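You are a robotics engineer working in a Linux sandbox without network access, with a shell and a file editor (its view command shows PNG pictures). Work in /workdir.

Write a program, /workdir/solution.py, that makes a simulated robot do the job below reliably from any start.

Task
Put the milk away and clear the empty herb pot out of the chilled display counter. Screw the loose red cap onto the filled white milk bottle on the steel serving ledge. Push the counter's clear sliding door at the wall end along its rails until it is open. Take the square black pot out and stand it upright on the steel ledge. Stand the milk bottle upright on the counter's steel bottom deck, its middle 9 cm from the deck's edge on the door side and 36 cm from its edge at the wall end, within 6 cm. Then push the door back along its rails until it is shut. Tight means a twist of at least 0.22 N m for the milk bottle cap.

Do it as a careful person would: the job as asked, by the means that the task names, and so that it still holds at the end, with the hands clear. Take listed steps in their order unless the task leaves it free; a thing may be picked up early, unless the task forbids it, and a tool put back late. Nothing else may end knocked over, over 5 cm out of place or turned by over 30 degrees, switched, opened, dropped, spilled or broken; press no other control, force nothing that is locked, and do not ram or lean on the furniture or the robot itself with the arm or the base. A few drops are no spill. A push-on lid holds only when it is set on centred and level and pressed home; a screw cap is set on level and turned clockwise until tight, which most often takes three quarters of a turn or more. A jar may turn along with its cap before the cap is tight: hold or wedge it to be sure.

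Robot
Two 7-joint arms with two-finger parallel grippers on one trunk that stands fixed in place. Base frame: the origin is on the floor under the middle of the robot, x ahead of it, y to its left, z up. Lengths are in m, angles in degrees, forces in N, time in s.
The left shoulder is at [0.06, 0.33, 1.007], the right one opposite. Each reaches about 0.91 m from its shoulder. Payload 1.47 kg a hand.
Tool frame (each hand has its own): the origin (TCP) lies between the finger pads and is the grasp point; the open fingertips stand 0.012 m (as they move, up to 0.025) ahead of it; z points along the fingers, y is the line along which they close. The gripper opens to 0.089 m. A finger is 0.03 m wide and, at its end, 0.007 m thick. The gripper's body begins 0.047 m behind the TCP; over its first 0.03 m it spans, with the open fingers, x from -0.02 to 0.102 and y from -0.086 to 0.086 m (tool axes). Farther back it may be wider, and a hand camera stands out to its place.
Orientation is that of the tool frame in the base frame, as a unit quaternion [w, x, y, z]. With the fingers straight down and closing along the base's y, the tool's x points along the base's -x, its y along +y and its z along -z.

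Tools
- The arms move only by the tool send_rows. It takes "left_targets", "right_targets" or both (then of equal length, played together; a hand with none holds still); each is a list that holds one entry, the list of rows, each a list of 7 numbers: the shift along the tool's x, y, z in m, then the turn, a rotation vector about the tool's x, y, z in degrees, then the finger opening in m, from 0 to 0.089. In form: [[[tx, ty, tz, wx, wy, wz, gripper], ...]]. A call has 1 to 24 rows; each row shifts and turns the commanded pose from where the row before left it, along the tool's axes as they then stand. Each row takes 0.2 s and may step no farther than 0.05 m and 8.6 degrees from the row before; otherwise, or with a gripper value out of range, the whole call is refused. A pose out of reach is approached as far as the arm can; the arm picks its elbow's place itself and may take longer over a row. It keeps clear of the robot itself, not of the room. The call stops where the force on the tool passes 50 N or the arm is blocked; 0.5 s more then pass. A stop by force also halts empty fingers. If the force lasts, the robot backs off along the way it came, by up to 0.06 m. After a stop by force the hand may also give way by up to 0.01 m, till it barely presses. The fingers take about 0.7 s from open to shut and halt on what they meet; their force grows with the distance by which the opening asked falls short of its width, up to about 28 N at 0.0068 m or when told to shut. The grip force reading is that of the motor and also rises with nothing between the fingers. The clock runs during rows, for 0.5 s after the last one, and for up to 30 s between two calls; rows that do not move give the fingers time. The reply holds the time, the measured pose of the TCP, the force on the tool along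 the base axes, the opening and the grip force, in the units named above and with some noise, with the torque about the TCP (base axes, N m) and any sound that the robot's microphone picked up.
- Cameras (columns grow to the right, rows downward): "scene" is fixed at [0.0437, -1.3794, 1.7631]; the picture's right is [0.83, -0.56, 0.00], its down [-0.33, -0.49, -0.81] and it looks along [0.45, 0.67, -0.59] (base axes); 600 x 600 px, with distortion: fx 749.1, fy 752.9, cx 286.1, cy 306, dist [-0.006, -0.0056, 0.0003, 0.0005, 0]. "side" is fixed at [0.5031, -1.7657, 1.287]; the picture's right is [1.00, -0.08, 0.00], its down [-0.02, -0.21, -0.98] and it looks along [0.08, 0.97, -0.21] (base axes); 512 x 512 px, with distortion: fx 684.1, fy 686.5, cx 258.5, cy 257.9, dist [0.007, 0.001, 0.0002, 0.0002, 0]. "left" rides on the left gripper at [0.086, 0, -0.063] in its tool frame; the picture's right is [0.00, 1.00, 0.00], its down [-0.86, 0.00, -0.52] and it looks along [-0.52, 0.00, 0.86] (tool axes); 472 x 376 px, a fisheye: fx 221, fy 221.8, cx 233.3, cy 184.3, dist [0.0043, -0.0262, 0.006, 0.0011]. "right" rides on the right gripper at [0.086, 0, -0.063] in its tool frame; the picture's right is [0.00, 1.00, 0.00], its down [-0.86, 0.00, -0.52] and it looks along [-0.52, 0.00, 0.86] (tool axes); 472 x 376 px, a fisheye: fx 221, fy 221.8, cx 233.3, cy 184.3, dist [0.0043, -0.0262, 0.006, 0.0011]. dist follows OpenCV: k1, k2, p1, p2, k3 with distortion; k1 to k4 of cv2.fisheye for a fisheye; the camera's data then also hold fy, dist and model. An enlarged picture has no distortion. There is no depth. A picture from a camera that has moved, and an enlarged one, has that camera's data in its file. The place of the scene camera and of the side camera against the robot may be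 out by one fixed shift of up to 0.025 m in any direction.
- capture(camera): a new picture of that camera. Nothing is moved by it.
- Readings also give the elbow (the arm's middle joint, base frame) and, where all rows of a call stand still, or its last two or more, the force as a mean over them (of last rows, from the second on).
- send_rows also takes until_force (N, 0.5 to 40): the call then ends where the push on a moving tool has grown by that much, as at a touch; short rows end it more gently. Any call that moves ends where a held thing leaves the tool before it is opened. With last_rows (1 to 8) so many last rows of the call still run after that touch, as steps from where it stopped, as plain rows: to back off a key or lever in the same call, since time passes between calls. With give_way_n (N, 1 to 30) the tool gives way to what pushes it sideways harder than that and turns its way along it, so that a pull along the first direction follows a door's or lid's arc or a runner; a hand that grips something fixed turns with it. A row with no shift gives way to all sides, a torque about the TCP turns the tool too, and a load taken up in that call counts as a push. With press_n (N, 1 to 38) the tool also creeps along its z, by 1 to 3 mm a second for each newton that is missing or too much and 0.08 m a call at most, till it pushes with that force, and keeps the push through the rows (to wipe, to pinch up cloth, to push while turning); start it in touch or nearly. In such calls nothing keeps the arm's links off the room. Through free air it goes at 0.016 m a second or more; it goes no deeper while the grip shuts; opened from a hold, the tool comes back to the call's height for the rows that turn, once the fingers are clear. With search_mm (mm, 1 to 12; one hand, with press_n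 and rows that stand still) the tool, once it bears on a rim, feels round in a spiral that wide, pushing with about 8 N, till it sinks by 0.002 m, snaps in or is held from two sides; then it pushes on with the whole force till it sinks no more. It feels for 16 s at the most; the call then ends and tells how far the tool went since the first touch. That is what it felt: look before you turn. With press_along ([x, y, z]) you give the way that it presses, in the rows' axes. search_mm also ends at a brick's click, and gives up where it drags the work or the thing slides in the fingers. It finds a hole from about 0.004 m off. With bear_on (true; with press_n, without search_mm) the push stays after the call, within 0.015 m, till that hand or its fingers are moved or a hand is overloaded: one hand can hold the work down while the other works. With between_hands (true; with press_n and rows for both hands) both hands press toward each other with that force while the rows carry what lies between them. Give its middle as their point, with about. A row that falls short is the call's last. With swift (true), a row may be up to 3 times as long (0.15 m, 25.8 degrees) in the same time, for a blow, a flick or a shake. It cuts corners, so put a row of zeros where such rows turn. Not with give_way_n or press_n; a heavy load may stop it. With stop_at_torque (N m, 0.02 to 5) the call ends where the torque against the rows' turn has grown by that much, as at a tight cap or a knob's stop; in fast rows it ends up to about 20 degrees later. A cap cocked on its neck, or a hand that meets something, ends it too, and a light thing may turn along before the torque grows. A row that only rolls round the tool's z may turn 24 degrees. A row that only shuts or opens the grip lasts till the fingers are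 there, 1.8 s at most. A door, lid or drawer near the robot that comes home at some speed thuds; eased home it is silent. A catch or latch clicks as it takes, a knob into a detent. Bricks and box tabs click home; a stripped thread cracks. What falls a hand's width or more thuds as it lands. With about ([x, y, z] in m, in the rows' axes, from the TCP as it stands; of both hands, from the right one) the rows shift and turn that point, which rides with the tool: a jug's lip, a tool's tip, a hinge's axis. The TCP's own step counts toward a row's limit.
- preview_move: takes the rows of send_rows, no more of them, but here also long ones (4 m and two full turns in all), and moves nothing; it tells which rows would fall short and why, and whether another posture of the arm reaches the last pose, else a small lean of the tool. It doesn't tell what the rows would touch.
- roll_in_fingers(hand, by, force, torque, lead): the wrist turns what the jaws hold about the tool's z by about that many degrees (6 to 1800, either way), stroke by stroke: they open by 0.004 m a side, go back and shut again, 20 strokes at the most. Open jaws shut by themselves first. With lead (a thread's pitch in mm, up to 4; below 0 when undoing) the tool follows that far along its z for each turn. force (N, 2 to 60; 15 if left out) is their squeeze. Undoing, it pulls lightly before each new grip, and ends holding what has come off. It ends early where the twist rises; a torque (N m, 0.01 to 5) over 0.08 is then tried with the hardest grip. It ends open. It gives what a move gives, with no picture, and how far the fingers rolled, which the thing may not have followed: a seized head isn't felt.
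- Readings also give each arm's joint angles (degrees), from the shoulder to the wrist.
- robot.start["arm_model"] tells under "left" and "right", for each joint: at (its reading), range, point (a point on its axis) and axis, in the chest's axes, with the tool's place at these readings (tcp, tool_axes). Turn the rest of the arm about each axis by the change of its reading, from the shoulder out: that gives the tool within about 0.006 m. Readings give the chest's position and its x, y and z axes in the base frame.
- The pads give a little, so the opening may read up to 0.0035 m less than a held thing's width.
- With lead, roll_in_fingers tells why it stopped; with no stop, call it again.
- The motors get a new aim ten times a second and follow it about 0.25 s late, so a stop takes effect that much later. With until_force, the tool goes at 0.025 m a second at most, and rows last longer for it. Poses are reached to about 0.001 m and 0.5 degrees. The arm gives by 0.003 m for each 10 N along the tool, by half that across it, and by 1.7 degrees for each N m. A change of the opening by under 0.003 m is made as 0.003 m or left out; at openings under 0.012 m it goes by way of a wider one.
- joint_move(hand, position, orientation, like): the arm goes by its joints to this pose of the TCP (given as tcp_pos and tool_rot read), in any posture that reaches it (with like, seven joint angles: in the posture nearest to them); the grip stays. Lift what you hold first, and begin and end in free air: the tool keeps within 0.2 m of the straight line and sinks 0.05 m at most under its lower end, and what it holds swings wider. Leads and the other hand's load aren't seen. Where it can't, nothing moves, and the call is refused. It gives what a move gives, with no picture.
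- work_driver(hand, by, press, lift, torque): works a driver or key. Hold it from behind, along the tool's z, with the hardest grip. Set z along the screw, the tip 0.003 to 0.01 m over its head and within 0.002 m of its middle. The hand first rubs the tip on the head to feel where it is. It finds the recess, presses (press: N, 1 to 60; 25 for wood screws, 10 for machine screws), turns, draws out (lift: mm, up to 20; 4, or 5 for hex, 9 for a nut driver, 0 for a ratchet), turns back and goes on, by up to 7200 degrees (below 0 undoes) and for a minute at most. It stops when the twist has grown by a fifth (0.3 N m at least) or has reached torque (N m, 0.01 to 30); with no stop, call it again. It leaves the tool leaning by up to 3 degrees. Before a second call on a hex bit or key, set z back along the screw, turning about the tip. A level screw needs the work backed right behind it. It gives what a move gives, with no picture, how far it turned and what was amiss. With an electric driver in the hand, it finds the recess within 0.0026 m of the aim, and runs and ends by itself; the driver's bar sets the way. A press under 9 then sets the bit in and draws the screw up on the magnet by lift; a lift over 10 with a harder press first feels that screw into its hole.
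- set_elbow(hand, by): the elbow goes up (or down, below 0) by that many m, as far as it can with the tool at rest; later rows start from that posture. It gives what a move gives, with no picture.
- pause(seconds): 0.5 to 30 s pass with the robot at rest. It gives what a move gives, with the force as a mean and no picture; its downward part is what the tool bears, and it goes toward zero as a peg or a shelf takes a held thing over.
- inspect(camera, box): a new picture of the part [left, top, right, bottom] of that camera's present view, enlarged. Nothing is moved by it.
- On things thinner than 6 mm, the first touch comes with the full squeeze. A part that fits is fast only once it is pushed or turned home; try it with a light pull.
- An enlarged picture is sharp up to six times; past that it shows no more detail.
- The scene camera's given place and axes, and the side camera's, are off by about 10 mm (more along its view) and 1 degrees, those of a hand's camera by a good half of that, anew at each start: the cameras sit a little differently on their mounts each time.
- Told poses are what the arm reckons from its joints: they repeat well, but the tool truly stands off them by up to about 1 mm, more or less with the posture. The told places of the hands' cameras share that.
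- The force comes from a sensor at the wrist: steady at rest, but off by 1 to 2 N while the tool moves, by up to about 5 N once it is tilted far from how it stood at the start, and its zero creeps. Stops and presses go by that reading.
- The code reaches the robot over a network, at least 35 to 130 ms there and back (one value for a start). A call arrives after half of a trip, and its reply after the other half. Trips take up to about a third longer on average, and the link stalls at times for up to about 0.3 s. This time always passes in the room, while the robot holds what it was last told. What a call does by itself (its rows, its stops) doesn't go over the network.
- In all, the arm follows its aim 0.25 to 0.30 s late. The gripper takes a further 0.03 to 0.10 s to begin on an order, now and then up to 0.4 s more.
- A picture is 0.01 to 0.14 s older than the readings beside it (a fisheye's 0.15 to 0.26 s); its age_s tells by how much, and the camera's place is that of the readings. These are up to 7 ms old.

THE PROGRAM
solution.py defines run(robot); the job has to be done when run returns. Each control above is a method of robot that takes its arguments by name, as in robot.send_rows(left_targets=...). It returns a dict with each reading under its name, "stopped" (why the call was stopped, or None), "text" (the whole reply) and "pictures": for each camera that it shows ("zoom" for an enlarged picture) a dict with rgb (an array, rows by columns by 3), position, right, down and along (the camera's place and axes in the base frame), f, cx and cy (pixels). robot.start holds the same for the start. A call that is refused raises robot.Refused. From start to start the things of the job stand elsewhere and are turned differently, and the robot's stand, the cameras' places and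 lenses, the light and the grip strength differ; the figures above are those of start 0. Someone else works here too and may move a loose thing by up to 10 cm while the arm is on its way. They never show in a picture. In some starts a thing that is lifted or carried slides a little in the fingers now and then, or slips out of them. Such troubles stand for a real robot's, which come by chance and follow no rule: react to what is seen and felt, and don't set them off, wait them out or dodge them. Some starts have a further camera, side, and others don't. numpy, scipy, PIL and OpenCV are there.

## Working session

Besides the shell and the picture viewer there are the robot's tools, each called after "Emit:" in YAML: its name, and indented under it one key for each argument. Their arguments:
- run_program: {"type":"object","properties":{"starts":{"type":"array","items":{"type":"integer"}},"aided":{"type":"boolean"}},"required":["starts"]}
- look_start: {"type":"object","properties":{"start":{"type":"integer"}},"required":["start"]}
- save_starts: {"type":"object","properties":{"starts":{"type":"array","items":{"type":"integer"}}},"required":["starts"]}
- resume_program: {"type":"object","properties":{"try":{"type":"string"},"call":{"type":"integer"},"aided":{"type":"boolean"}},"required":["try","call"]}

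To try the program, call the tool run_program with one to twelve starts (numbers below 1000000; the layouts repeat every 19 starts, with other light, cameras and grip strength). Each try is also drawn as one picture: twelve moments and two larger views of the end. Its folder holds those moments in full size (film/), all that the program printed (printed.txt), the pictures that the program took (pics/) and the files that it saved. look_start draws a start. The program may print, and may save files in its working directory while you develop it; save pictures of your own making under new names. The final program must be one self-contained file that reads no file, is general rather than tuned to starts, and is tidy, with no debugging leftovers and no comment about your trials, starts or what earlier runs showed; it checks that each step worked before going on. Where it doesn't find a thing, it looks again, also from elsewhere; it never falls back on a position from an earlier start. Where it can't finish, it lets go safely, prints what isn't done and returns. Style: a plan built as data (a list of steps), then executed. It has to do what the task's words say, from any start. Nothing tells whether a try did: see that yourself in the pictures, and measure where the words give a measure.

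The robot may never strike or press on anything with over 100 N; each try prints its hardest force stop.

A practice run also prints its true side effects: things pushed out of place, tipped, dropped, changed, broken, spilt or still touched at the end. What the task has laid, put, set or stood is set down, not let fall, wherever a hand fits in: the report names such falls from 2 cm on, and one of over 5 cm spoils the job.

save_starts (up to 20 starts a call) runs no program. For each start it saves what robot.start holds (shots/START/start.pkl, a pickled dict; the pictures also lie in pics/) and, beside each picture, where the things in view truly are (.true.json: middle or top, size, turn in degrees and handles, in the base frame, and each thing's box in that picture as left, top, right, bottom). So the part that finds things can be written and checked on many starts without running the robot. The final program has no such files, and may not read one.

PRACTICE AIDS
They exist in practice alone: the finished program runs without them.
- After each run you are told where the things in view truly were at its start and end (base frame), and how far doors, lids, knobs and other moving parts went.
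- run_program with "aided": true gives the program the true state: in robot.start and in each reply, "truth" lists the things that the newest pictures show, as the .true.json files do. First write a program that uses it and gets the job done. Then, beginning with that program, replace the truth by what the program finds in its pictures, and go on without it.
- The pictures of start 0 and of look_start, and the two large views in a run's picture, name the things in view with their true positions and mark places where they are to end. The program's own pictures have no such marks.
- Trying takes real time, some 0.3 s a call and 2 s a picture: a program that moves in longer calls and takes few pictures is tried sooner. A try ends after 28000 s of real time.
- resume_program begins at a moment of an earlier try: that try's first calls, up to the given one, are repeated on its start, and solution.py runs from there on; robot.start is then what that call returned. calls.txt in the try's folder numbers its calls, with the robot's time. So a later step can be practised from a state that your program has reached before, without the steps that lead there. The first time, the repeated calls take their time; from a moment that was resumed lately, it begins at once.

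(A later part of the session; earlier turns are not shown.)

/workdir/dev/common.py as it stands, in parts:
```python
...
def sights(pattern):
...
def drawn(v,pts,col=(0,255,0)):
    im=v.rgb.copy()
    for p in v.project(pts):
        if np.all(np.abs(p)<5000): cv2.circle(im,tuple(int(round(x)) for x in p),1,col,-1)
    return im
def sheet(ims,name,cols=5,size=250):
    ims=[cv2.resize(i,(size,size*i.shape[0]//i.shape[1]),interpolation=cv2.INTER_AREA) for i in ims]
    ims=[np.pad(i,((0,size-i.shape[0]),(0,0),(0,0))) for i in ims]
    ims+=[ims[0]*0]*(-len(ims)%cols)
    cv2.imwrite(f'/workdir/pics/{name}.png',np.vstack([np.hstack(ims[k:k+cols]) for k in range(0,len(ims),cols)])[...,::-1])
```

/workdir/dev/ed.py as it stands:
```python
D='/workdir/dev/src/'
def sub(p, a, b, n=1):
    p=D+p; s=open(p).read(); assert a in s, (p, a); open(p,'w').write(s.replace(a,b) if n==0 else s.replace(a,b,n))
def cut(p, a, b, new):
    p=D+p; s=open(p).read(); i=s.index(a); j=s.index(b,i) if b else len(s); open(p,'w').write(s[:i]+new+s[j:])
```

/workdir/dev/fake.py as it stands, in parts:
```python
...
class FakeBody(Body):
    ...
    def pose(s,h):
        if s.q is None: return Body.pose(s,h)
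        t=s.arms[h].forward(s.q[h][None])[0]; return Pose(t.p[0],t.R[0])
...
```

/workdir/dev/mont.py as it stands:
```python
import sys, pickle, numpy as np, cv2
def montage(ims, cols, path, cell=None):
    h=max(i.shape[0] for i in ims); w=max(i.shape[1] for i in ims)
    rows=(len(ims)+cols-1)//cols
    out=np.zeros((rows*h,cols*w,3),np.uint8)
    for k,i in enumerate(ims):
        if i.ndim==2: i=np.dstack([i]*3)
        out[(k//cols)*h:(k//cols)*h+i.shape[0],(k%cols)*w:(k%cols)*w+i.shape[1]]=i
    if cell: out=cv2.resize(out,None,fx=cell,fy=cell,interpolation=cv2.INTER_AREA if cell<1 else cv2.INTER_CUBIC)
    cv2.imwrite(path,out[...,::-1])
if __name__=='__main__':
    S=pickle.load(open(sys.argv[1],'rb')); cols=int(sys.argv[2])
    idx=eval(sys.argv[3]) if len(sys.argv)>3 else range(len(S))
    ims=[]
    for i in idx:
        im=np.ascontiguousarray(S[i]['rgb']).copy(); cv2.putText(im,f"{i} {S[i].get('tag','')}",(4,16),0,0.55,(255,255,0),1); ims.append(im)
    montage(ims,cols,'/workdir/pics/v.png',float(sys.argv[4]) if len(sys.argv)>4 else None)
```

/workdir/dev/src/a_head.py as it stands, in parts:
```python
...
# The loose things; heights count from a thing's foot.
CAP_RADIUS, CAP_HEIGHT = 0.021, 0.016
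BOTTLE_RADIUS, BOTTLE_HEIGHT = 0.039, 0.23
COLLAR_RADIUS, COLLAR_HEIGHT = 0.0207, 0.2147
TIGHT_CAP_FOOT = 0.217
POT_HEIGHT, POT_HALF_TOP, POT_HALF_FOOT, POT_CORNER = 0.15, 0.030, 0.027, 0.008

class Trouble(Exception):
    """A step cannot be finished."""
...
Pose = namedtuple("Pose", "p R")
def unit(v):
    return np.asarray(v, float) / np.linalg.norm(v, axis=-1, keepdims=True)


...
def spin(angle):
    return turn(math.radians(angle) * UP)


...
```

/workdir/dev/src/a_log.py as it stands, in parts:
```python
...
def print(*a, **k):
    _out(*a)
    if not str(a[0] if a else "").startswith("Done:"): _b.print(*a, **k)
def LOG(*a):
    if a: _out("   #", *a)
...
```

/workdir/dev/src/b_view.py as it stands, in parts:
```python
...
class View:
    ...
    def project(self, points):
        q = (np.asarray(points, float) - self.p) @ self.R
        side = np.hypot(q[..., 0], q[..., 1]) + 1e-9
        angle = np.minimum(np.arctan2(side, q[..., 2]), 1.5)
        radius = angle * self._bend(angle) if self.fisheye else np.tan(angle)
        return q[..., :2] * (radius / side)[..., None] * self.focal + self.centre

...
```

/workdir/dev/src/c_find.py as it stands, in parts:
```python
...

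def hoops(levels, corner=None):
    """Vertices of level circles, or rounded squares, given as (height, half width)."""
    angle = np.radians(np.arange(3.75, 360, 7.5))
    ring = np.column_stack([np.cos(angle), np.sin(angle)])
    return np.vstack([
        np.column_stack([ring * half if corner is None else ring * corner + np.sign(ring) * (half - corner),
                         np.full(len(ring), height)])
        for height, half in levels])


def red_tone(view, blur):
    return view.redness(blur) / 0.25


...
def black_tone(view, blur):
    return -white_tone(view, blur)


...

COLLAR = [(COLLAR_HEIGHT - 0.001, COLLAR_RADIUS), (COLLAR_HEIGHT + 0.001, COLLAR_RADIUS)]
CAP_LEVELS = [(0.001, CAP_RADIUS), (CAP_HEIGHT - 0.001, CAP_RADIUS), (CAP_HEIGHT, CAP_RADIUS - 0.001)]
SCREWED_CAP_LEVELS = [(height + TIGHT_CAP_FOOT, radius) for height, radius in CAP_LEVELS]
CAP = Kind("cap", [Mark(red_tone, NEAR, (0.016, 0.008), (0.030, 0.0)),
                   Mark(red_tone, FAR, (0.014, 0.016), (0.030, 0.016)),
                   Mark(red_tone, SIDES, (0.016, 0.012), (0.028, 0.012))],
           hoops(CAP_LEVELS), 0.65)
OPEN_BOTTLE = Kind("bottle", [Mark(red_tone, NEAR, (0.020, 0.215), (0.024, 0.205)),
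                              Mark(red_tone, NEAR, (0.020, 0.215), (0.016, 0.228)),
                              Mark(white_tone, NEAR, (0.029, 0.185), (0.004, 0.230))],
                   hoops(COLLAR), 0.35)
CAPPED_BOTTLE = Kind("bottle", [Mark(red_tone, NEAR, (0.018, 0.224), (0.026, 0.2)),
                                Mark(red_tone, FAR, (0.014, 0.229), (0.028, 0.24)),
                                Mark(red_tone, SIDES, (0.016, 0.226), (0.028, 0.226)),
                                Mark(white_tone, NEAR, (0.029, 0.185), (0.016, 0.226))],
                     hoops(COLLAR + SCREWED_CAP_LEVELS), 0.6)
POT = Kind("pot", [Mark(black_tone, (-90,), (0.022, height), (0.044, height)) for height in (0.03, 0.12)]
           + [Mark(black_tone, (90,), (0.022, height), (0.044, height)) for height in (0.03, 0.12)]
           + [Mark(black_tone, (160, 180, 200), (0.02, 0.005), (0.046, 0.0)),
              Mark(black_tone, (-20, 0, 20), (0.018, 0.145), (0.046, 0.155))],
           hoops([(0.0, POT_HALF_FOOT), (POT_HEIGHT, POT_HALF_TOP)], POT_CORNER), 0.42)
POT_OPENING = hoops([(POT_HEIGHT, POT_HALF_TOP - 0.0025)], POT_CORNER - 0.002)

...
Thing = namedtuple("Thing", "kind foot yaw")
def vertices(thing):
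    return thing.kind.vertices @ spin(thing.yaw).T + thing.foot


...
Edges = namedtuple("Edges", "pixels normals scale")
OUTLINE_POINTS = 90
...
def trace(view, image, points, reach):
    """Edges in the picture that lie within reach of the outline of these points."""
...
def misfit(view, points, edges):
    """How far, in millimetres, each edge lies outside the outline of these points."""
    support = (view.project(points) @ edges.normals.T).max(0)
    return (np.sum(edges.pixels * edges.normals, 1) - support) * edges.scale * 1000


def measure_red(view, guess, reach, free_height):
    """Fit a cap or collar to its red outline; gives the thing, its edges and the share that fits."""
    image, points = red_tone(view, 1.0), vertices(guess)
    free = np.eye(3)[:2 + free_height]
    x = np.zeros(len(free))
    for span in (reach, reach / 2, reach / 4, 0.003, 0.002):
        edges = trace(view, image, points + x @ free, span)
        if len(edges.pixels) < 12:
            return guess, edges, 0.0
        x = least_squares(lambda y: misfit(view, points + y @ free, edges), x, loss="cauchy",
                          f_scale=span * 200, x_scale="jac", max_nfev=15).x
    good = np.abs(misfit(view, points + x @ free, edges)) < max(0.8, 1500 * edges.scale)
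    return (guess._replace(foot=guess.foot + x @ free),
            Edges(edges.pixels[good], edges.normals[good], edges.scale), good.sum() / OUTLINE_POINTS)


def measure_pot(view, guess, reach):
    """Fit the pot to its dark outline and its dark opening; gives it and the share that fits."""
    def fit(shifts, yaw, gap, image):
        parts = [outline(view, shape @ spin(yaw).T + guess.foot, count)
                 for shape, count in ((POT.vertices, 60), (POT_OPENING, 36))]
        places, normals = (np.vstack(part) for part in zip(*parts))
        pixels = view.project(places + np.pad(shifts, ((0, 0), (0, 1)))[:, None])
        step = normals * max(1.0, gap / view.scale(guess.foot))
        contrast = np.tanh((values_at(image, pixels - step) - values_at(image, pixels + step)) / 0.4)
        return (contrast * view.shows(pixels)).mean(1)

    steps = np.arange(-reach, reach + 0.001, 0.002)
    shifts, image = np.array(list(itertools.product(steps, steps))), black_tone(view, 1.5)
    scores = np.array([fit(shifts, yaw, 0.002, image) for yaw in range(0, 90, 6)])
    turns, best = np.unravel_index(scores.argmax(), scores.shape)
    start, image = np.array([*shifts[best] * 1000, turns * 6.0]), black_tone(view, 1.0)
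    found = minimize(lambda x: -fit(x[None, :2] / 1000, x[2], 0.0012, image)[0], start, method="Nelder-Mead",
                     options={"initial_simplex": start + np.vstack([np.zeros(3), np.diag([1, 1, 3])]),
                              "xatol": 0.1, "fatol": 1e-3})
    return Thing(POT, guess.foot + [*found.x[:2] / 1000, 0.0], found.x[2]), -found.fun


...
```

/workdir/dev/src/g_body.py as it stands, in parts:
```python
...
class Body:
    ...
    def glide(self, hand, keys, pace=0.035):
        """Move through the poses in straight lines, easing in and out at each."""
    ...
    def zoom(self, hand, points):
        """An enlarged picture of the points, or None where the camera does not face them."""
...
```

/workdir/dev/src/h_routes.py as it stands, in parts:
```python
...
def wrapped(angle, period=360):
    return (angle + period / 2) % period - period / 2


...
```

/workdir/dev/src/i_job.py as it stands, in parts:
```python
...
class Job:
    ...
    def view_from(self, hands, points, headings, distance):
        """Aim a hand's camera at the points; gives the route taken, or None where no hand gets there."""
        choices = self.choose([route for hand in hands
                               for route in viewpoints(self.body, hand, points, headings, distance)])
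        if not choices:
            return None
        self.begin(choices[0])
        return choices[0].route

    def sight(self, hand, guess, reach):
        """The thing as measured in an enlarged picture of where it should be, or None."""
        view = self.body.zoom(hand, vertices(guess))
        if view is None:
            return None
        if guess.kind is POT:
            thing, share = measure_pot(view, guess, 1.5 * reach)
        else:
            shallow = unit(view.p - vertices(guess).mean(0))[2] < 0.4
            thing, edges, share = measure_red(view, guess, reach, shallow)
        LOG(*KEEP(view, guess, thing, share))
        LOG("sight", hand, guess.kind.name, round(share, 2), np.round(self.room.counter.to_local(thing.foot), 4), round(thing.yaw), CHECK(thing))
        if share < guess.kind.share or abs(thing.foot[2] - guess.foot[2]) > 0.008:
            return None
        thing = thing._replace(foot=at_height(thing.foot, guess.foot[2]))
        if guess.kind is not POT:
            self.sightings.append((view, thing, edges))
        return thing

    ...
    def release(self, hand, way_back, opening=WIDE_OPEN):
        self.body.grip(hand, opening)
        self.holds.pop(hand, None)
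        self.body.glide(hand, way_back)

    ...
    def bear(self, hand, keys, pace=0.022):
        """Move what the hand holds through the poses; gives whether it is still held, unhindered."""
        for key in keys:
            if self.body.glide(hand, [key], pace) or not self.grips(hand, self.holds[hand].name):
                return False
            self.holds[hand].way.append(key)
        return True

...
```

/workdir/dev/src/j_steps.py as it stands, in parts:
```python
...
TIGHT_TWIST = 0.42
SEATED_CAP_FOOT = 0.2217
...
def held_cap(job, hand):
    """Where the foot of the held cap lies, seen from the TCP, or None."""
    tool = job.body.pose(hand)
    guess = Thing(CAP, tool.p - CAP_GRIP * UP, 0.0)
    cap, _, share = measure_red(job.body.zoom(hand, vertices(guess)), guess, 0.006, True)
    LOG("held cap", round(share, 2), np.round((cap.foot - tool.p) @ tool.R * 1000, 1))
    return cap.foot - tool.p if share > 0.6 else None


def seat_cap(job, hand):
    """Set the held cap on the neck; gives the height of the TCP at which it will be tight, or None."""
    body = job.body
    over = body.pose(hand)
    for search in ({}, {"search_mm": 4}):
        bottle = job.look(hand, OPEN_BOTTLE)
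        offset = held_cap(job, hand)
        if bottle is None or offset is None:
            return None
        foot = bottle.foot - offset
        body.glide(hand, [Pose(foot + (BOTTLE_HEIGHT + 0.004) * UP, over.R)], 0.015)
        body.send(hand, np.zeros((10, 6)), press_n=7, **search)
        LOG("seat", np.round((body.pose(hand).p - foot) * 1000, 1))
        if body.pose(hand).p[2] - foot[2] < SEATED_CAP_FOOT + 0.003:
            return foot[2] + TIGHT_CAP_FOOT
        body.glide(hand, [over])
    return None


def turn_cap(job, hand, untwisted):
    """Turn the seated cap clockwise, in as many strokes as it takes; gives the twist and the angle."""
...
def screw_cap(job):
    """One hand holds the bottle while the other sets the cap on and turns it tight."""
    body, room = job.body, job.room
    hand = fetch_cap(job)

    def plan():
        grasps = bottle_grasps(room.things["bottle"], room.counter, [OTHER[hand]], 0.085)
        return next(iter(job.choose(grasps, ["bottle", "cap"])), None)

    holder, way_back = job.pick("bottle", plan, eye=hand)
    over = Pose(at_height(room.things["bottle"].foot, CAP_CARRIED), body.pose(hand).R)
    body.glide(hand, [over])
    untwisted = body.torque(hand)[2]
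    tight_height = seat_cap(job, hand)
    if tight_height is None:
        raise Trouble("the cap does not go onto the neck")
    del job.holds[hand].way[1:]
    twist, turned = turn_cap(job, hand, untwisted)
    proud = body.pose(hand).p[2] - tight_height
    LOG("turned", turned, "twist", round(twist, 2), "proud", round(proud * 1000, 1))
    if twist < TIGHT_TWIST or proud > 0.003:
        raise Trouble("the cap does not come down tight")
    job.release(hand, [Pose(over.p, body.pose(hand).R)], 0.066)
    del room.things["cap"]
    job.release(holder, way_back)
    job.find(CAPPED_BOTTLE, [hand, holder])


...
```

```bash
cd /workdir/dev; cat > t14.py <<'E'
from common import *
S=[s for s in sights('009*') if s['kind'] is POT]
ims=[]
for s in S:
    v=s['view']; th=Thing(POT,s['foot'],s['true']['yaw'])
    print(s['run'],round(s['share'],2),np.round((s['found'][0]-s['foot'])*1000,1),round(wrapped(s['found'][1]-s['true']['yaw'],90)),s['true']['tilt'],v.rgb.shape)
    if s['true']['tilt']<3 and np.linalg.norm(s['found'][0]-s['foot'])<0.03:
        im=np.clip((v.rgb/255.)**0.5*255,0,255).astype(np.uint8); v2=copy.copy(v); v2.rgb=im
        ims.append(drawn(v2,vertices(th)[::3]))
sheet(ims[:6],'v',3,440)
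E
python t14.py
```

```text
009_start8 0.4 [-1.  -1.6  0. ] 0 0 (472, 472, 3)
009_start8 0.34 [ 52.1 -21.7   0. ] -39 0 (472, 472, 3)
009_start8 0.21 [ -81.9 -118.8    0. ] -41 0 (472, 472, 3)
009_start8 0.39 [ 1.4 -2.   0. ] -5 0 (472, 472, 3)
009_start8 0.3 [41.8  0.1  0. ] -31 0 (472, 472, 3)
009_start8 0.29 [78.8 -2.8  0. ] -38 0 (472, 472, 3)
009_start8 0.44 [2.2 0.  0. ] -4 0 (472, 472, 3)
009_start8 0.76 [0.5 0.2 0. ] -3 0 (472, 472, 3)
009_start8 0.65 [ 0.7 -1.5  0. ] -10 0 (472, 472, 3)
009_start8 0.19 [-182.7   78.9   73. ] 13 89 (472, 472, 3)
009_start8 0.19 [-56.8  29.7  43. ] -18 89 (472, 472, 3)
009_start8 0.33 [-138.5   95.1   73. ] -8 89 (472, 472, 3)
009_start8 0.26 [-54.5  -2.5  43. ] -15 89 (472, 472, 3)
009_start8 0.17 [-206.4   86.1   73. ] -12 89 (472, 472, 3)
009_start8 0.2 [-204.8 -177.3   73. ] 43 89 (472, 472, 3)
009_start8 0.18 [-129.5    1.6   73. ] -42 89 (472, 472, 3)
009_start8 0.19 [-78.1 -15.8  43. ] -11 89 (472, 472, 3)
009_start8 0.12 [64.1 65.6 43. ] 25 89 (472, 472, 3)
009_start8 0.22 [  22.4 -407.6   43. ] 18 89 (472, 472, 3)
009_start8 0.32 [-122.8  -41.2   73. ] -10 89 (472, 472, 3)
009_start8 0.21 [-8.7 41.3 43. ] -10 89 (472, 472, 3)
009_start8 0.27 [-111.3  125.7   73. ] -15 89 (472, 472, 3)
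009_start8 0.23 [ 104.5 -207.2   43. ] -13 89 (472, 472, 3)
009_start8 0.4 [-34.2 -64.5  43. ] -10 89 (472, 472, 3)
009_start8 0.24 [  42.6 -236.4   43. ] -10 89 (472, 472, 3)
009_start8 0.25 [-155.5 -194.8   73. ] -2 89 (472, 472, 3)
009_start8 0.17 [-173.3  129.1   73. ] 8 89 (472, 472, 3)
009_start8 0.2 [-128.3 -291.4   73. ] -41 89 (472, 472, 3)
009_start8 0.19 [  90.5 -278.4   43. ] -18 89 (472, 472, 3)
009_start8 0.13 [-156.1 -570.9   73. ] 42 89 (472, 472, 3)
009_start8 0.17 [-173.7   88.7   73. ] -4 89 (472, 472, 3)
009_start8 0.32 [-131.2 -358.    73. ] -10 89 (472, 472, 3)
009_start8 0.18 [-120.7   82.6   73. ] -25 89 (472, 472, 3)
009_start8 0.33 [-146.4 -452.3   73. ] 40 89 (472, 472, 3)
009_start8 0.25 [166.6 127.5  43. ] 36 89 (472, 472, 3)
009_start8 0.2 [-208.8   95.8   73. ] -11 89 (472, 472, 3)
009_start8 0.23 [-221.  -171.3   73. ] 41 89 (472, 472, 3)
009_start8 0.31 [ 261.2 -354.6   43. ] -10 89 (472, 472, 3)
009_start8 0.14 [ 100.4 -280.4   43. ] -19 89 (472, 472, 3)
```

View /workdir/pics/v.png

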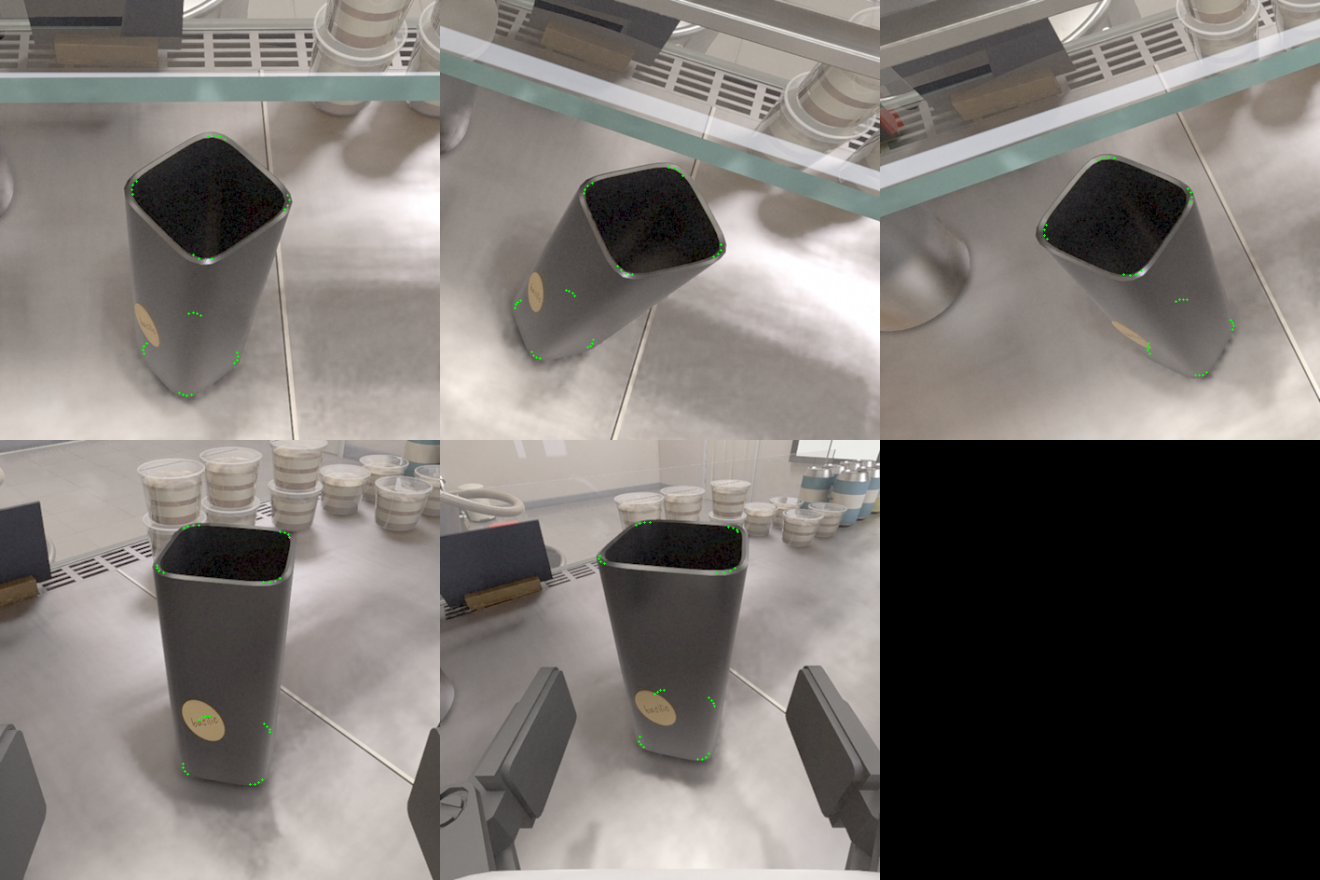

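```bash
cd /workdir/dev; cat > t15.py <<'E'
from common import *
S=[s for s in sights('009*') if s['kind'] is POT and s['true']['tilt']<3 and np.linalg.norm(s['found'][0]-s['foot'])<0.03]
def ring(h,a,n):
    t=np.radians(np.arange(0,360,7.5)); c,s=np.cos(t),np.sin(t); r=a/(np.abs(c)**n+np.abs(s)**n)**(1/n)
    return np.column_stack([r*c,r*s,np.full(len(t),h)])
def shapes(x): return np.vstack([ring(0.002,x[0],x[2]),ring(x[4],x[1],x[2])]), ring(x[4],x[3],x[5])
x=np.array([.028,.034,4.5,.031,.149,4.5]); off=np.zeros((len(S),2))
for it in range(3):
    E=[]
    for s,o in zip(S,off):
        v=s['view']; im=black_tone(v,1.0)*2
        E.append([trace(v,im,sh@spin(s['true']['yaw']).T+s['foot']+[*o,0],0.002) for sh in shapes(x)])
    def res(y):
        r=[]
        for s,o,e in zip(S,y[6:].reshape(-1,2),E):
            for sh,ee in zip(shapes(y),e): r.append(misfit(s['view'],sh@spin(s['true']['yaw']).T+s['foot']+[*o,0],ee))
        return np.concatenate(r+[y[6:]*1000])
    y=least_squares(res,np.r_[x,off.ravel()],loss='cauchy',f_scale=0.5,x_scale='jac').x; x=y[:6]; off=y[6:].reshape(-1,2)
    print(x.round(4),(off*1000).round(1).tolist(),np.median(np.abs(res(y))),[[len(k.pixels) for k in e] for e in E])
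ims=[]
for s,o in zip(S,off):
    v=copy.copy(s['view']); v.rgb=np.clip((v.rgb/255.)**0.5*255,0,255).astype(np.uint8)
    ims.append(drawn(v,np.vstack(shapes(x))[::2]@spin(s['true']['yaw']).T+s['foot']+[*o,0]))
sheet(ims[::2],'v',3,440)
E
python t15.py
```

```text
[0.0284 0.0311 4.8619 0.0308 0.1505 4.8994] [[-0.9, 1.0], [-0.5, 0.4], [-0.8, 1.3], [-0.2, -0.0], [0.0, -1.4]] 0.26087495813892936 [[68, 90], [71, 90], [76, 90], [80, 90], [81, 90]]
[0.0304 0.0309 4.8311 0.0308 0.1507 5.0546] [[-1.1, 1.1], [-0.6, 0.4], [-1.0, 1.5], [-0.6, 0.2], [-0.0, -1.4]] 0.16698785642396202 [[65, 90], [71, 90], [81, 90], [81, 90], [81, 90]]
[0.0321 0.0309 4.7573 0.0307 0.151  5.0926] [[-1.4, 1.2], [-0.8, 0.6], [-1.2, 1.5], [-0.9, 0.3], [-0.4, -0.9]] 0.19891082575781394 [[81, 90], [85, 90], [85, 90], [90, 90], [86, 90]]
```

View /workdir/pics/v.png

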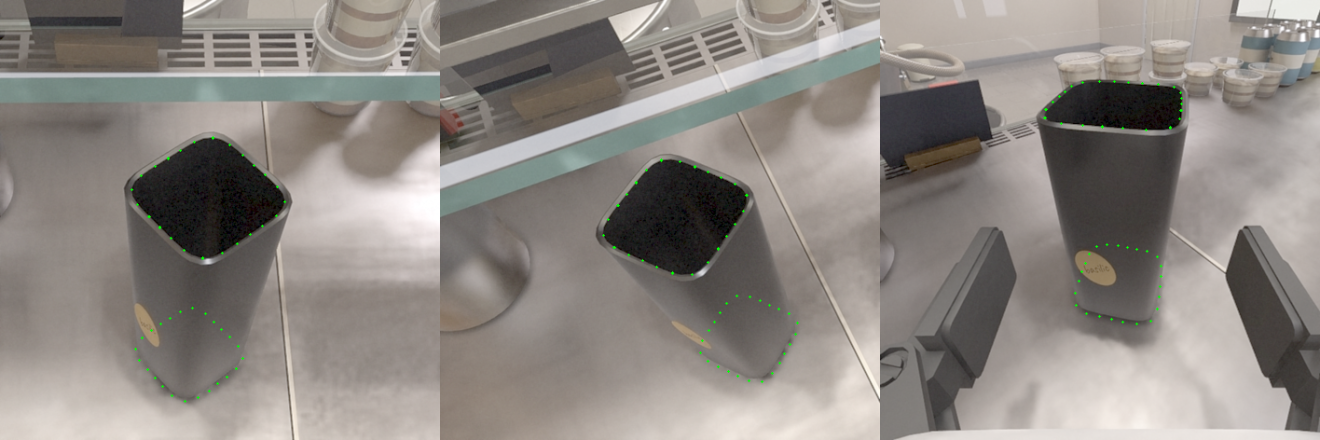

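```bash
cd /workdir/dev; cat > t16.py <<'E'
from common import *
S=[s for s in sights('009*') if s['cal'] and s['kind'] is not POT and np.linalg.norm(s['guess'][0]-s['foot'])<0.008 and min(abs(s['foot'][2]-z) for z in (.71,.68))<0.002]
for kind,shape,x0 in ((CAP,lambda x:hoops([(x[1],x[0]),(x[2],x[0])]),[.021,0,.016]),(OPEN_BOTTLE,lambda x:hoops([(x[1],x[0]),(x[2],x[0])]),[.0207,.2137,.2157]),(CAPPED_BOTTLE,lambda x:hoops([(x[1],x[0]),(x[2],x[0])]),[.021,.2137,.233])):
    for run in sorted({s['run'] for s in S}):
        T=[s for s in S if s['kind'] is kind and s['run']==run]
        out=[]
        for s in T:
            v=s['view']; x=np.array(x0); o=np.zeros(2)
            d=(shape(x)+s['foot']).mean(0)-v.p
            for it in range(2):
                e=trace(v,red_tone(v,1.0),shape(x)+s['foot']+v.R[:,:2]@o,0.003)
                if len(e.pixels)<20: break
                f=lambda y:np.r_[misfit(v,shape([y[0],x0[1]-y[1]/2,x0[2]+y[1]/2])+s['foot']+v.R[:,:2]@y[2:],e),y[1]*100]
                y=least_squares(f,[x[0],0,*o],loss='cauchy',f_scale=0.3,x_scale=0.001).x; o=y[2:]
            else: out.append('d%.2f e%2.0f r%.1f dh%.1f'%(np.linalg.norm(d),math.degrees(math.asin(-unit(d)[2])),y[0]*1000,y[1]*1000))
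        if out: print(kind.name,len(kind.marks),run[4:],' | '.join(out))
E
python t16.py; cd ..; python - <<'E'
import cv2,glob,numpy as np,re
ims=[]
for r in ('009_start1','009_start2','009_start7'):
    L=open(f'runs/{r}/calls.txt').read().split('\n')
    k=[i for i,l in enumerate(L) if 'press_n' in l][0]
    print(r,L[k-3][:90],'|',L[k-2][:90])
    n=int(re.match(r'\s*(\d+)',L[k-2]).group(1))
    f=[p for p in sorted(glob.glob(f'runs/{r}/pics/*zoom.png')) if abs(int(p.split('/')[-1][:3])-n)<=1]
    print(f); ims.append(cv2.imread(f[-1]))
cv2.imwrite('pics/v.png',np.hstack(ims))
E
```

```text
cap 3 start1 d0.28 e72 r21.0 dh-1.5 | d0.15 e55 r21.4 dh-3.8
cap 3 start16 d0.28 e74 r20.9 dh-1.3 | d0.15 e59 r20.9 dh-2.5
cap 3 start2 d0.29 e72 r20.9 dh-1.1 | d0.16 e56 r21.1 dh-1.4
cap 3 start7 d0.28 e73 r21.4 dh-15.7 | d0.15 e57 r21.4 dh-4.6 | d0.28 e73 r21.0 dh-2.1 | d0.15 e57 r21.4 dh-3.1
cap 3 start8 d0.27 e72 r20.9 dh-0.8 | d0.15 e54 r21.0 dh-0.6
bottle 3 start1 d0.17 e59 r21.0 dh-0.8 | d0.17 e59 r21.1 dh-0.8 | d0.17 e60 r21.0 dh-0.9
bottle 3 start13 d0.22 e21 r20.9 dh-0.9 | d0.12 e 7 r20.6 dh-0.6 | d0.22 e21 r20.9 dh-0.9 | d0.22 e21 r20.9 dh-1.0 | d0.12 e 7 r20.6 dh-0.6 | d0.22 e21 r20.9 dh-1.0 | d0.22 e21 r20.9 dh-1.0 | d0.12 e 6 r20.5 dh-0.7 | d0.22 e21 r20.9 dh-0.9 | d0.22 e21 r20.9 dh-1.0 | d0.12 e 6 r20.5 dh-0.6 | d0.22 e21 r20.9 dh-1.0 | d0.22 e21 r20.8 dh-1.0 | d0.12 e 7 r20.7 dh-0.6 | d0.22 e21 r20.9 dh-0.9 | d0.22 e21 r20.9 dh-1.0 | d0.12 e 6 r20.6 dh-0.6 | d0.22 e21 r21.0 dh-1.0
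bottle 3 start2 d0.18 e60 r21.0 dh-0.8 | d0.18 e60 r21.0 dh-0.8 | d0.18 e60 r21.0 dh-0.8
bottle 3 start7 d0.17 e61 r21.0 dh-0.9 | d0.17 e61 r21.0 dh-0.8 | d0.17 e61 r21.0 dh-0.9 | d0.16 e60 r21.0 dh-0.9
bottle 3 start8 d0.17 e59 r20.9 dh-0.8 | d0.17 e59 r20.9 dh-0.8 | d0.17 e59 r20.9 dh-0.8
bottle 4 start8 d0.16 e57 r21.1 dh0.4Traceback (most recent call last):
  File "<stdin>", line 5, in <module>
IndexError: list index out of range
```

```bash
cd /workdir; head -3 runs/009_start1/calls.txt | cut -c1-200; grep -n "inspect" runs/009_start1/calls.txt | tail -3 | cut -c1-150; ls runs/009_start1/pics | tail -6;  python - <<'E'
import cv2,glob,numpy as np,re
ims=[]
for r in ('009_start1','009_start2','009_start7'):
    f=sorted(glob.glob(f'runs/{r}/pics/*zoom.png'))
    ims.append(cv2.imread(f[-1])); print(f[-1])
cv2.imwrite('pics/v.png',np.hstack(ims))
E
```

```text
1 4.2 s capture
2 4.5 s inspect
3 4.6 s capture
68:68 89.5 s inspect
72:72 95.8 s inspect
73:73 95.9 s inspect
082_zoom.json
082_zoom.png
087_zoom.json
087_zoom.png
088_zoom.json
088_zoom.png
runs/009_start1/pics/088_zoom.png
runs/009_start2/pics/088_zoom.png
runs/009_start7/pics/116_zoom.png
```

View /workdir/pics/v.png

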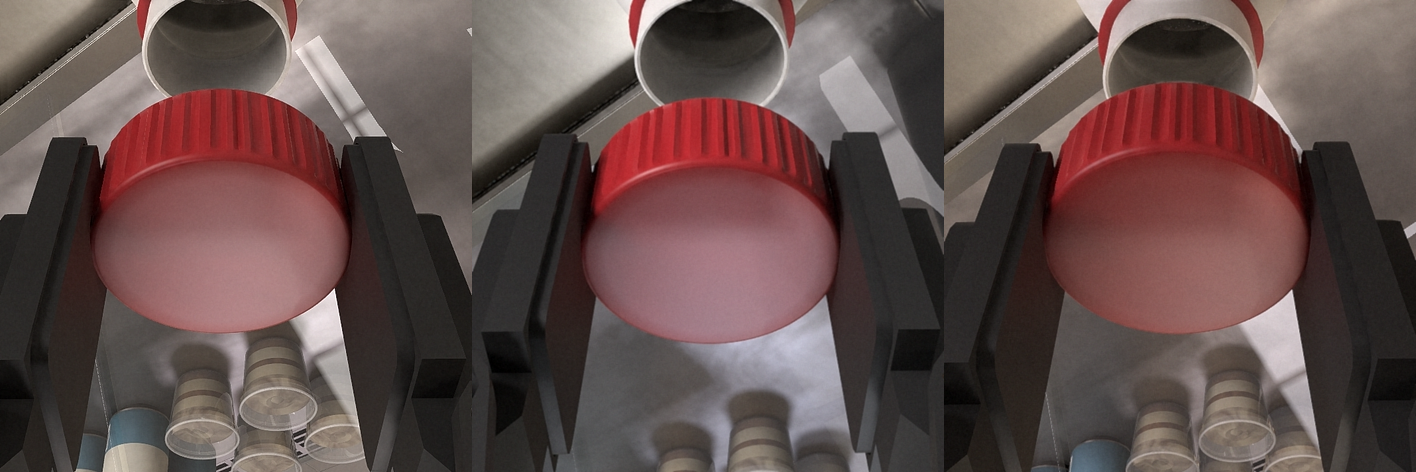

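```bash
cd /workdir/dev; cat > /tmp/e.py <<'E'
import sys; sys.path.insert(0,'/workdir/dev')
from ed import *
sub('a_head.py','COLLAR_RADIUS, COLLAR_HEIGHT = 0.0207, 0.2147','COLLAR_RADIUS, COLLAR_HEIGHT = 0.021, 0.2147')
sub('a_head.py','CAP_RADIUS, CAP_HEIGHT = 0.021, 0.016','CAP_RADIUS, CAP_HEIGHT = 0.0213, 0.016')
sub('a_head.py','POT_HEIGHT, POT_HALF_TOP, POT_HALF_FOOT, POT_CORNER = 0.15, 0.030, 0.027, 0.008','POT_HEIGHT, POT_HALF_TOP, POT_HALF_FOOT, POT_WALL, POT_CORNER = 0.15, 0.034, 0.0295, 0.0032, 0.015')
cut('c_find.py','def hoops(','def red_tone','''def hoops(levels, squareness=2):
    """Vertices of level circles, or of rounded squares, given as (height, half width)."""
    angle = np.radians(np.arange(0, 360, 7.5))
    ring = np.column_stack([np.cos(angle), np.sin(angle)])
    ring /= np.linalg.norm(ring, squareness, axis=1, keepdims=True)
    return np.vstack([np.column_stack([ring * half, np.full(len(ring), height)]) for height, half in levels])


''')
sub('c_find.py','COLLAR = [(COLLAR_HEIGHT - 0.001, COLLAR_RADIUS), (COLLAR_HEIGHT + 0.001, COLLAR_RADIUS)]','COLLAR = [(COLLAR_HEIGHT - 0.0006, COLLAR_RADIUS), (COLLAR_HEIGHT + 0.0006, COLLAR_RADIUS)]')
sub('c_find.py','CAP_LEVELS = [(0.001, CAP_RADIUS), (CAP_HEIGHT - 0.001, CAP_RADIUS), (CAP_HEIGHT, CAP_RADIUS - 0.001)]','CAP_LEVELS = [(0.0, CAP_RADIUS), (CAP_HEIGHT - 0.002, CAP_RADIUS), (CAP_HEIGHT, CAP_RADIUS - 0.0015)]')
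sub('c_find.py','(POT_HEIGHT, POT_HALF_TOP)], POT_CORNER), 0.42)','(POT_HEIGHT, POT_HALF_TOP)], 5), 0.42)')
sub('c_find.py','hoops([(POT_HEIGHT, POT_HALF_TOP - 0.0025)], POT_CORNER - 0.002)','hoops([(POT_HEIGHT, POT_HALF_TOP - POT_WALL)], 5)')
sub('c_find.py','(0.022, height), (0.044, height)','(0.024, height), (0.048, height)',0)
sub('c_find.py','(0.02, 0.005), (0.046, 0.0)','(0.022, 0.005), (0.048, 0.0)')
sub('c_find.py','(0.018, 0.145), (0.046, 0.155)','(0.02, 0.145), (0.05, 0.155)')
cut('c_find.py','def measure_red(','def measure_pot','''def softened(errors, scale):
    """The errors, with those far beyond the scale counting for little."""
    return np.sign(errors) * scale * np.sqrt(np.log1p((errors / scale) ** 2))


def measure_red(view, guess, reach, height_doubt=0.001):
    """Fit a cap or collar to its red outline; gives the thing, its edges and the share that fits."""
    image, points, x = red_tone(view, 1.0), vertices(guess), np.zeros(3)
    doubt = np.array([reach, reach, height_doubt])
    for span in (reach, reach / 2, reach / 4, 0.003, 0.002):
        edges = trace(view, image, points + x, span)
        if len(edges.pixels) < 12:
            return guess, edges, 0.0
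        x = least_squares(lambda y: np.append(softened(misfit(view, points + y, edges), span * 200), 1.5 * y / doubt),
                          x, x_scale=0.01, max_nfev=15).x
    good = np.abs(misfit(view, points + x, edges)) < max(0.8, 1500 * edges.scale)
    return (guess._replace(foot=guess.foot + x),
            Edges(edges.pixels[good], edges.normals[good], edges.scale), good.sum() / OUTLINE_POINTS)


''')
sub('i_job.py','''            shallow = unit(view.p - vertices(guess).mean(0))[2] < 0.4
            thing, edges, share = measure_red(view, guess, reach, shallow)
''','''            thing, edges, share = measure_red(view, guess, reach)
''')
sub('j_steps.py','guess, 0.006, True)','guess, 0.008, 0.003)')
sub('j_steps.py','''gives the height of the TCP at which it will be tight, or None."""''','''gives whether it sits."""''')
sub('j_steps.py','''            return None
        foot = bottle.foot - offset''','''            return False
        foot = bottle.foot - offset''')
sub('j_steps.py','''SEATED_CAP_FOOT + 0.003:
            return foot[2] + TIGHT_CAP_FOOT
        body.glide(hand, [over])
    return None''','''(SEATED_CAP_FOOT + BOTTLE_HEIGHT) / 2:
            return True
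        body.glide(hand, [over])
    return False''')
cut('j_steps.py','    tight_height = seat_cap','    job.release(hand, [Pose(over.p','''    if not seat_cap(job, hand):
        raise Trouble("the cap does not go onto the neck")
    del job.holds[hand].way[1:]
    seated = body.pose(hand)
    twist, turned = turn_cap(job, hand, untwisted)
    sunk = seated.p[2] - body.pose(hand).p[2]
    LOG("turned", turned, "twist", round(twist, 2), "sunk", round(sunk * 1000, 1))
    if twist < TIGHT_TWIST or turned < 180 or sunk < 0.001:
        raise Trouble("the cap does not come down tight")
''')
E
python /tmp/e.py; cat > t17.py <<'E'
from common import *
S=sights(sys.argv[1])
for s in S:
    if s['true']['tilt']>3 or min(abs(s['foot'][2]-z) for z in (.71,.68))>0.002: continue
    g=Thing(s['kind'],s['guess'][0],s['guess'][1]); v=s['view']; far=np.linalg.norm(g.foot-s['foot'])>0.025
    if s['kind'] is POT: t,sh=measure_pot(v,g,0.018)
    else: t,e,sh=measure_red(v,g,0.012)
    d=vertices(g).mean(0)-v.p
    if s['cal'] or far or sh<s['kind'].share+0.1: print(s['run'][4:],g.kind.name,len(g.kind.marks),'FALSE' if far else '','' if s['cal'] else 'uncal','e%.0f'%math.degrees(math.asin(-unit(d)[2])),'share %.2f (%.2f)'%(sh,s['share']),np.round((t.foot-s['foot'])*1000,1) if not far else '',round(wrapped(t.yaw-s['true']['yaw'],90)) if g.kind is POT else '')
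E
python t17.py '009*' | awk '!s[$0]++' | head -70
```

```text
start1 cap 3  uncal e47 share 0.54 (0.68) [-6.4  1.4 -0.2] 
start1 cap 3  uncal e59 share 0.52 (0.52) [ 2.  -7.1  0. ] 
start1 cap 3  uncal e58 share 0.52 (0.51) [ 1.9 -7.1 -0. ] 
start1 bottle 3  uncal e22 share 0.41 (0.62) [5.3 6.3 0.5] 
start1 cap 3   e72 share 0.81 (0.83) [-0.7 -1.  -0.4] 
start1 cap 3   e55 share 0.80 (0.77) [ 0.8 -3.6  0.4] 
start1 bottle 3   e60 share 0.60 (0.61) [-1.1 -1.7  0. ] 
start1 bottle 3   e59 share 0.61 (0.61) [-1.  -1.7  0.1] 
start1 bottle 3   e60 share 0.61 (0.61) [-1.1 -2.1  0.1] 
start13 cap 3  uncal e65 share 0.71 (0.94) [ 3.  -2.4 -0.3] 
start13 cap 3  uncal e49 share 0.00 (0.00) [ 2.7 -2.9  0. ] 
start13 cap 3 FALSE uncal e56 share 0.19 (0.18)  
start13 cap 3  uncal e73 share 0.70 (0.91) [-0.5 -4.1 -0.4] 
start13 bottle 3 FALSE uncal e22 share 0.00 (0.00)  
start13 cap 3  uncal e60 share 0.51 (0.51) [-3.3 -8.4 -0. ] 
start13 cap 3  uncal e62 share 0.51 (0.51) [-3.2 -8.2  0. ] 
start13 cap 3 FALSE uncal e77 share 0.27 (0.26)  
start13 cap 3 FALSE uncal e49 share 0.13 (0.14)  
start13 bottle 3   e21 share 0.61 (0.61) [-2.3  0.3 -0.4] 
start13 bottle 3   e7 share 0.58 (0.73) [-2.2  0.4 -1.2] 
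start13 bottle 3 FALSE  e7 share 0.11 (0.27)  
start13 bottle 3   e8 share 0.07 (0.48) [-31.5  24.4  -0.4] 
start13 bottle 3   e21 share 0.61 (0.61) [-2.1  0.5 -0.3] 
start13 bottle 3   e21 share 0.61 (0.61) [-2.9  0.2 -0.4] 
start13 bottle 3   e7 share 0.58 (0.74) [-3.2  1.  -1.3] 
start13 bottle 3 FALSE  e8 share 0.10 (0.28)  
start13 bottle 3   e8 share 0.07 (0.39) [-30.2  24.5  -0.4] 
start13 bottle 3   e21 share 0.61 (0.61) [-2.6  0.8 -0.3] 
start13 bottle 3   e21 share 0.61 (0.61) [-1.7  0.4 -0.3] 
start13 bottle 3   e6 share 0.53 (0.66) [-3.8  0.2 -1.4] 
start13 bottle 3   e7 share 0.07 (0.80) [-29.   19.9  -0.4] 
start13 bottle 3 FALSE  e7 share 0.17 (0.29)  
start13 bottle 3   e21 share 0.61 (0.61) [-2.7 -0.2 -0.4] 
start13 bottle 3   e21 share 0.61 (0.61) [-3.2 -0.1 -0.4] 
start13 bottle 3   e6 share 0.59 (0.74) [-2.3  1.3 -1.3] 
start13 bottle 3 FALSE  e7 share 0.09 (0.48)  
start13 bottle 3 FALSE  e7 share 0.17 (0.30)  
start13 bottle 3   e21 share 0.61 (0.61) [-2.1  0.6 -0.3] 
start13 bottle 3   e21 share 0.61 (0.61) [-3.6 -0.1 -0.4] 
start13 bottle 3   e7 share 0.59 (0.74) [-1.5  1.5 -0.9] 
start13 bottle 3 FALSE  e8 share 0.08 (0.24)  
start13 bottle 3   e8 share 0.11 (0.80) [-30.7  23.2  -0.4] 
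start13 bottle 3   e21 share 0.61 (0.61) [-3.2  0.6 -0.4] 
start13 bottle 3   e21 share 0.61 (0.61) [-2.5  0.4 -0.4] 
start13 bottle 3   e6 share 0.60 (0.76) [-2.5  1.2 -1.3] 
start13 bottle 3 FALSE  e7 share 0.09 (0.47)  
start13 bottle 3 FALSE  e7 share 0.14 (0.31)  
start13 bottle 3   e21 share 0.61 (0.61) [-2.   1.4 -0.2] 
start16 cap 3  uncal e45 share 0.56 (0.66) [ 0.4 -6.  -0.1] 
start16 bottle 3  uncal e59 share 0.39 (0.39) [-2.4 -5.  -0.3] 
start16 cap 3  uncal e59 share 0.58 (0.73) [-13.1  -5.4  -0.3] 
start16 bottle 3  uncal e55 share 0.09 (0.00) [-21.2 -18.7  -0.1] 
start16 cap 3  uncal e52 share 0.70 (0.84) [-8.8 11.9 -0.4] 
start16 bottle 3  uncal e52 share 0.36 (0.38) [-7.6  7.5 -0.4] 
start16 cap 3   e74 share 0.84 (0.86) [ 0.5 -1.3 -0.4] 
start16 cap 3   e58 share 0.78 (0.80) [ 1.  -2.5 -0.2] 
start2 cap 3  uncal e44 share 0.62 (0.71) [ 2.9  1.9 -0.2] 
start2 cap 3  uncal e55 share 0.70 (0.74) [-2.4 -0.6 -0.1] 
start2 cap 3  uncal e61 share 0.62 (0.80) [ 0.3 -2.4 -0.2] 
start2 cap 3  uncal e60 share 0.61 (0.68) [ 5.4  2.9 -0.2] 
start2 cap 3  uncal e82 share 0.56 (0.97) [ 0.7  2.1 -0.3] 
start2 cap 3  uncal e69 share 0.54 (0.66) [ 3.5 -0.7 -0.3] 
start2 bottle 3  uncal e51 share 0.37 (0.39) [-0.2 -6.  -0.2] 
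start2 cap 3   e72 share 0.89 (0.89) [ 0.4 -0.1 -0.4] 
start2 cap 3   e56 share 0.78 (0.78) [ 2.2 -0.1  0.2] 
start2 bottle 3   e60 share 0.62 (0.61) [0.3 0.2 0. ] 
start2 bottle 3   e60 share 0.62 (0.61) [ 0.9 -0.3  0. ] 
start7 cap 3  uncal e46 share 0.70 (0.78) [ 0.6 14.  -0.2] 
start7 cap 3  uncal e47 share 0.52 (0.54) [ 6.9  4.8 -0.1] 
start7 cap 3  uncal e46 share 0.53 (0.54) [ 6.8  4.8 -0.1] 
```

```bash
cd /workdir/dev; cat > t18.py <<'E'
from common import *
S=sights(sys.argv[1]); ims=[]; seen=set()
for s in S:
    if s['kind'] is not CAP or s['true']['tilt']>3 or abs(s['foot'][2]-.71)>0.002: continue
    g=Thing(s['kind'],s['guess'][0],s['guess'][1]); v=s['view']; far=np.linalg.norm(g.foot-s['foot'])>0.025
    key=(s['run'],tuple(v.p.round(2)))
    if far or key in seen: continue
    seen.add(key)
    t,e,sh=measure_red(v,g,0.012)
    if sh<float(sys.argv[2]):
        im=drawn(v,vertices(t)[::2])
        for p in e.pixels: cv2.circle(im,tuple(int(round(x)) for x in p),2,(0,0,255),-1)
        c=v.project(vertices(t)); m=c.mean(0).astype(int); r=int(np.ptp(c,axis=0).max()*0.8)
        im=np.pad(im,((r,r),(r,r),(0,0)))[m[1]:m[1]+2*r,m[0]:m[0]+2*r].copy(); im=cv2.resize(im,(260,260))
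        cv2.putText(im,'%s %.2f'%(s['run'][9:],sh),(2,14),0,0.5,(255,255,0),1); ims.append(im)
print(len(ims),len(seen)); sheet(ims[:15],'v',5,260)
E
python t18.py '009*' 0.72
```

```text
23 52
```

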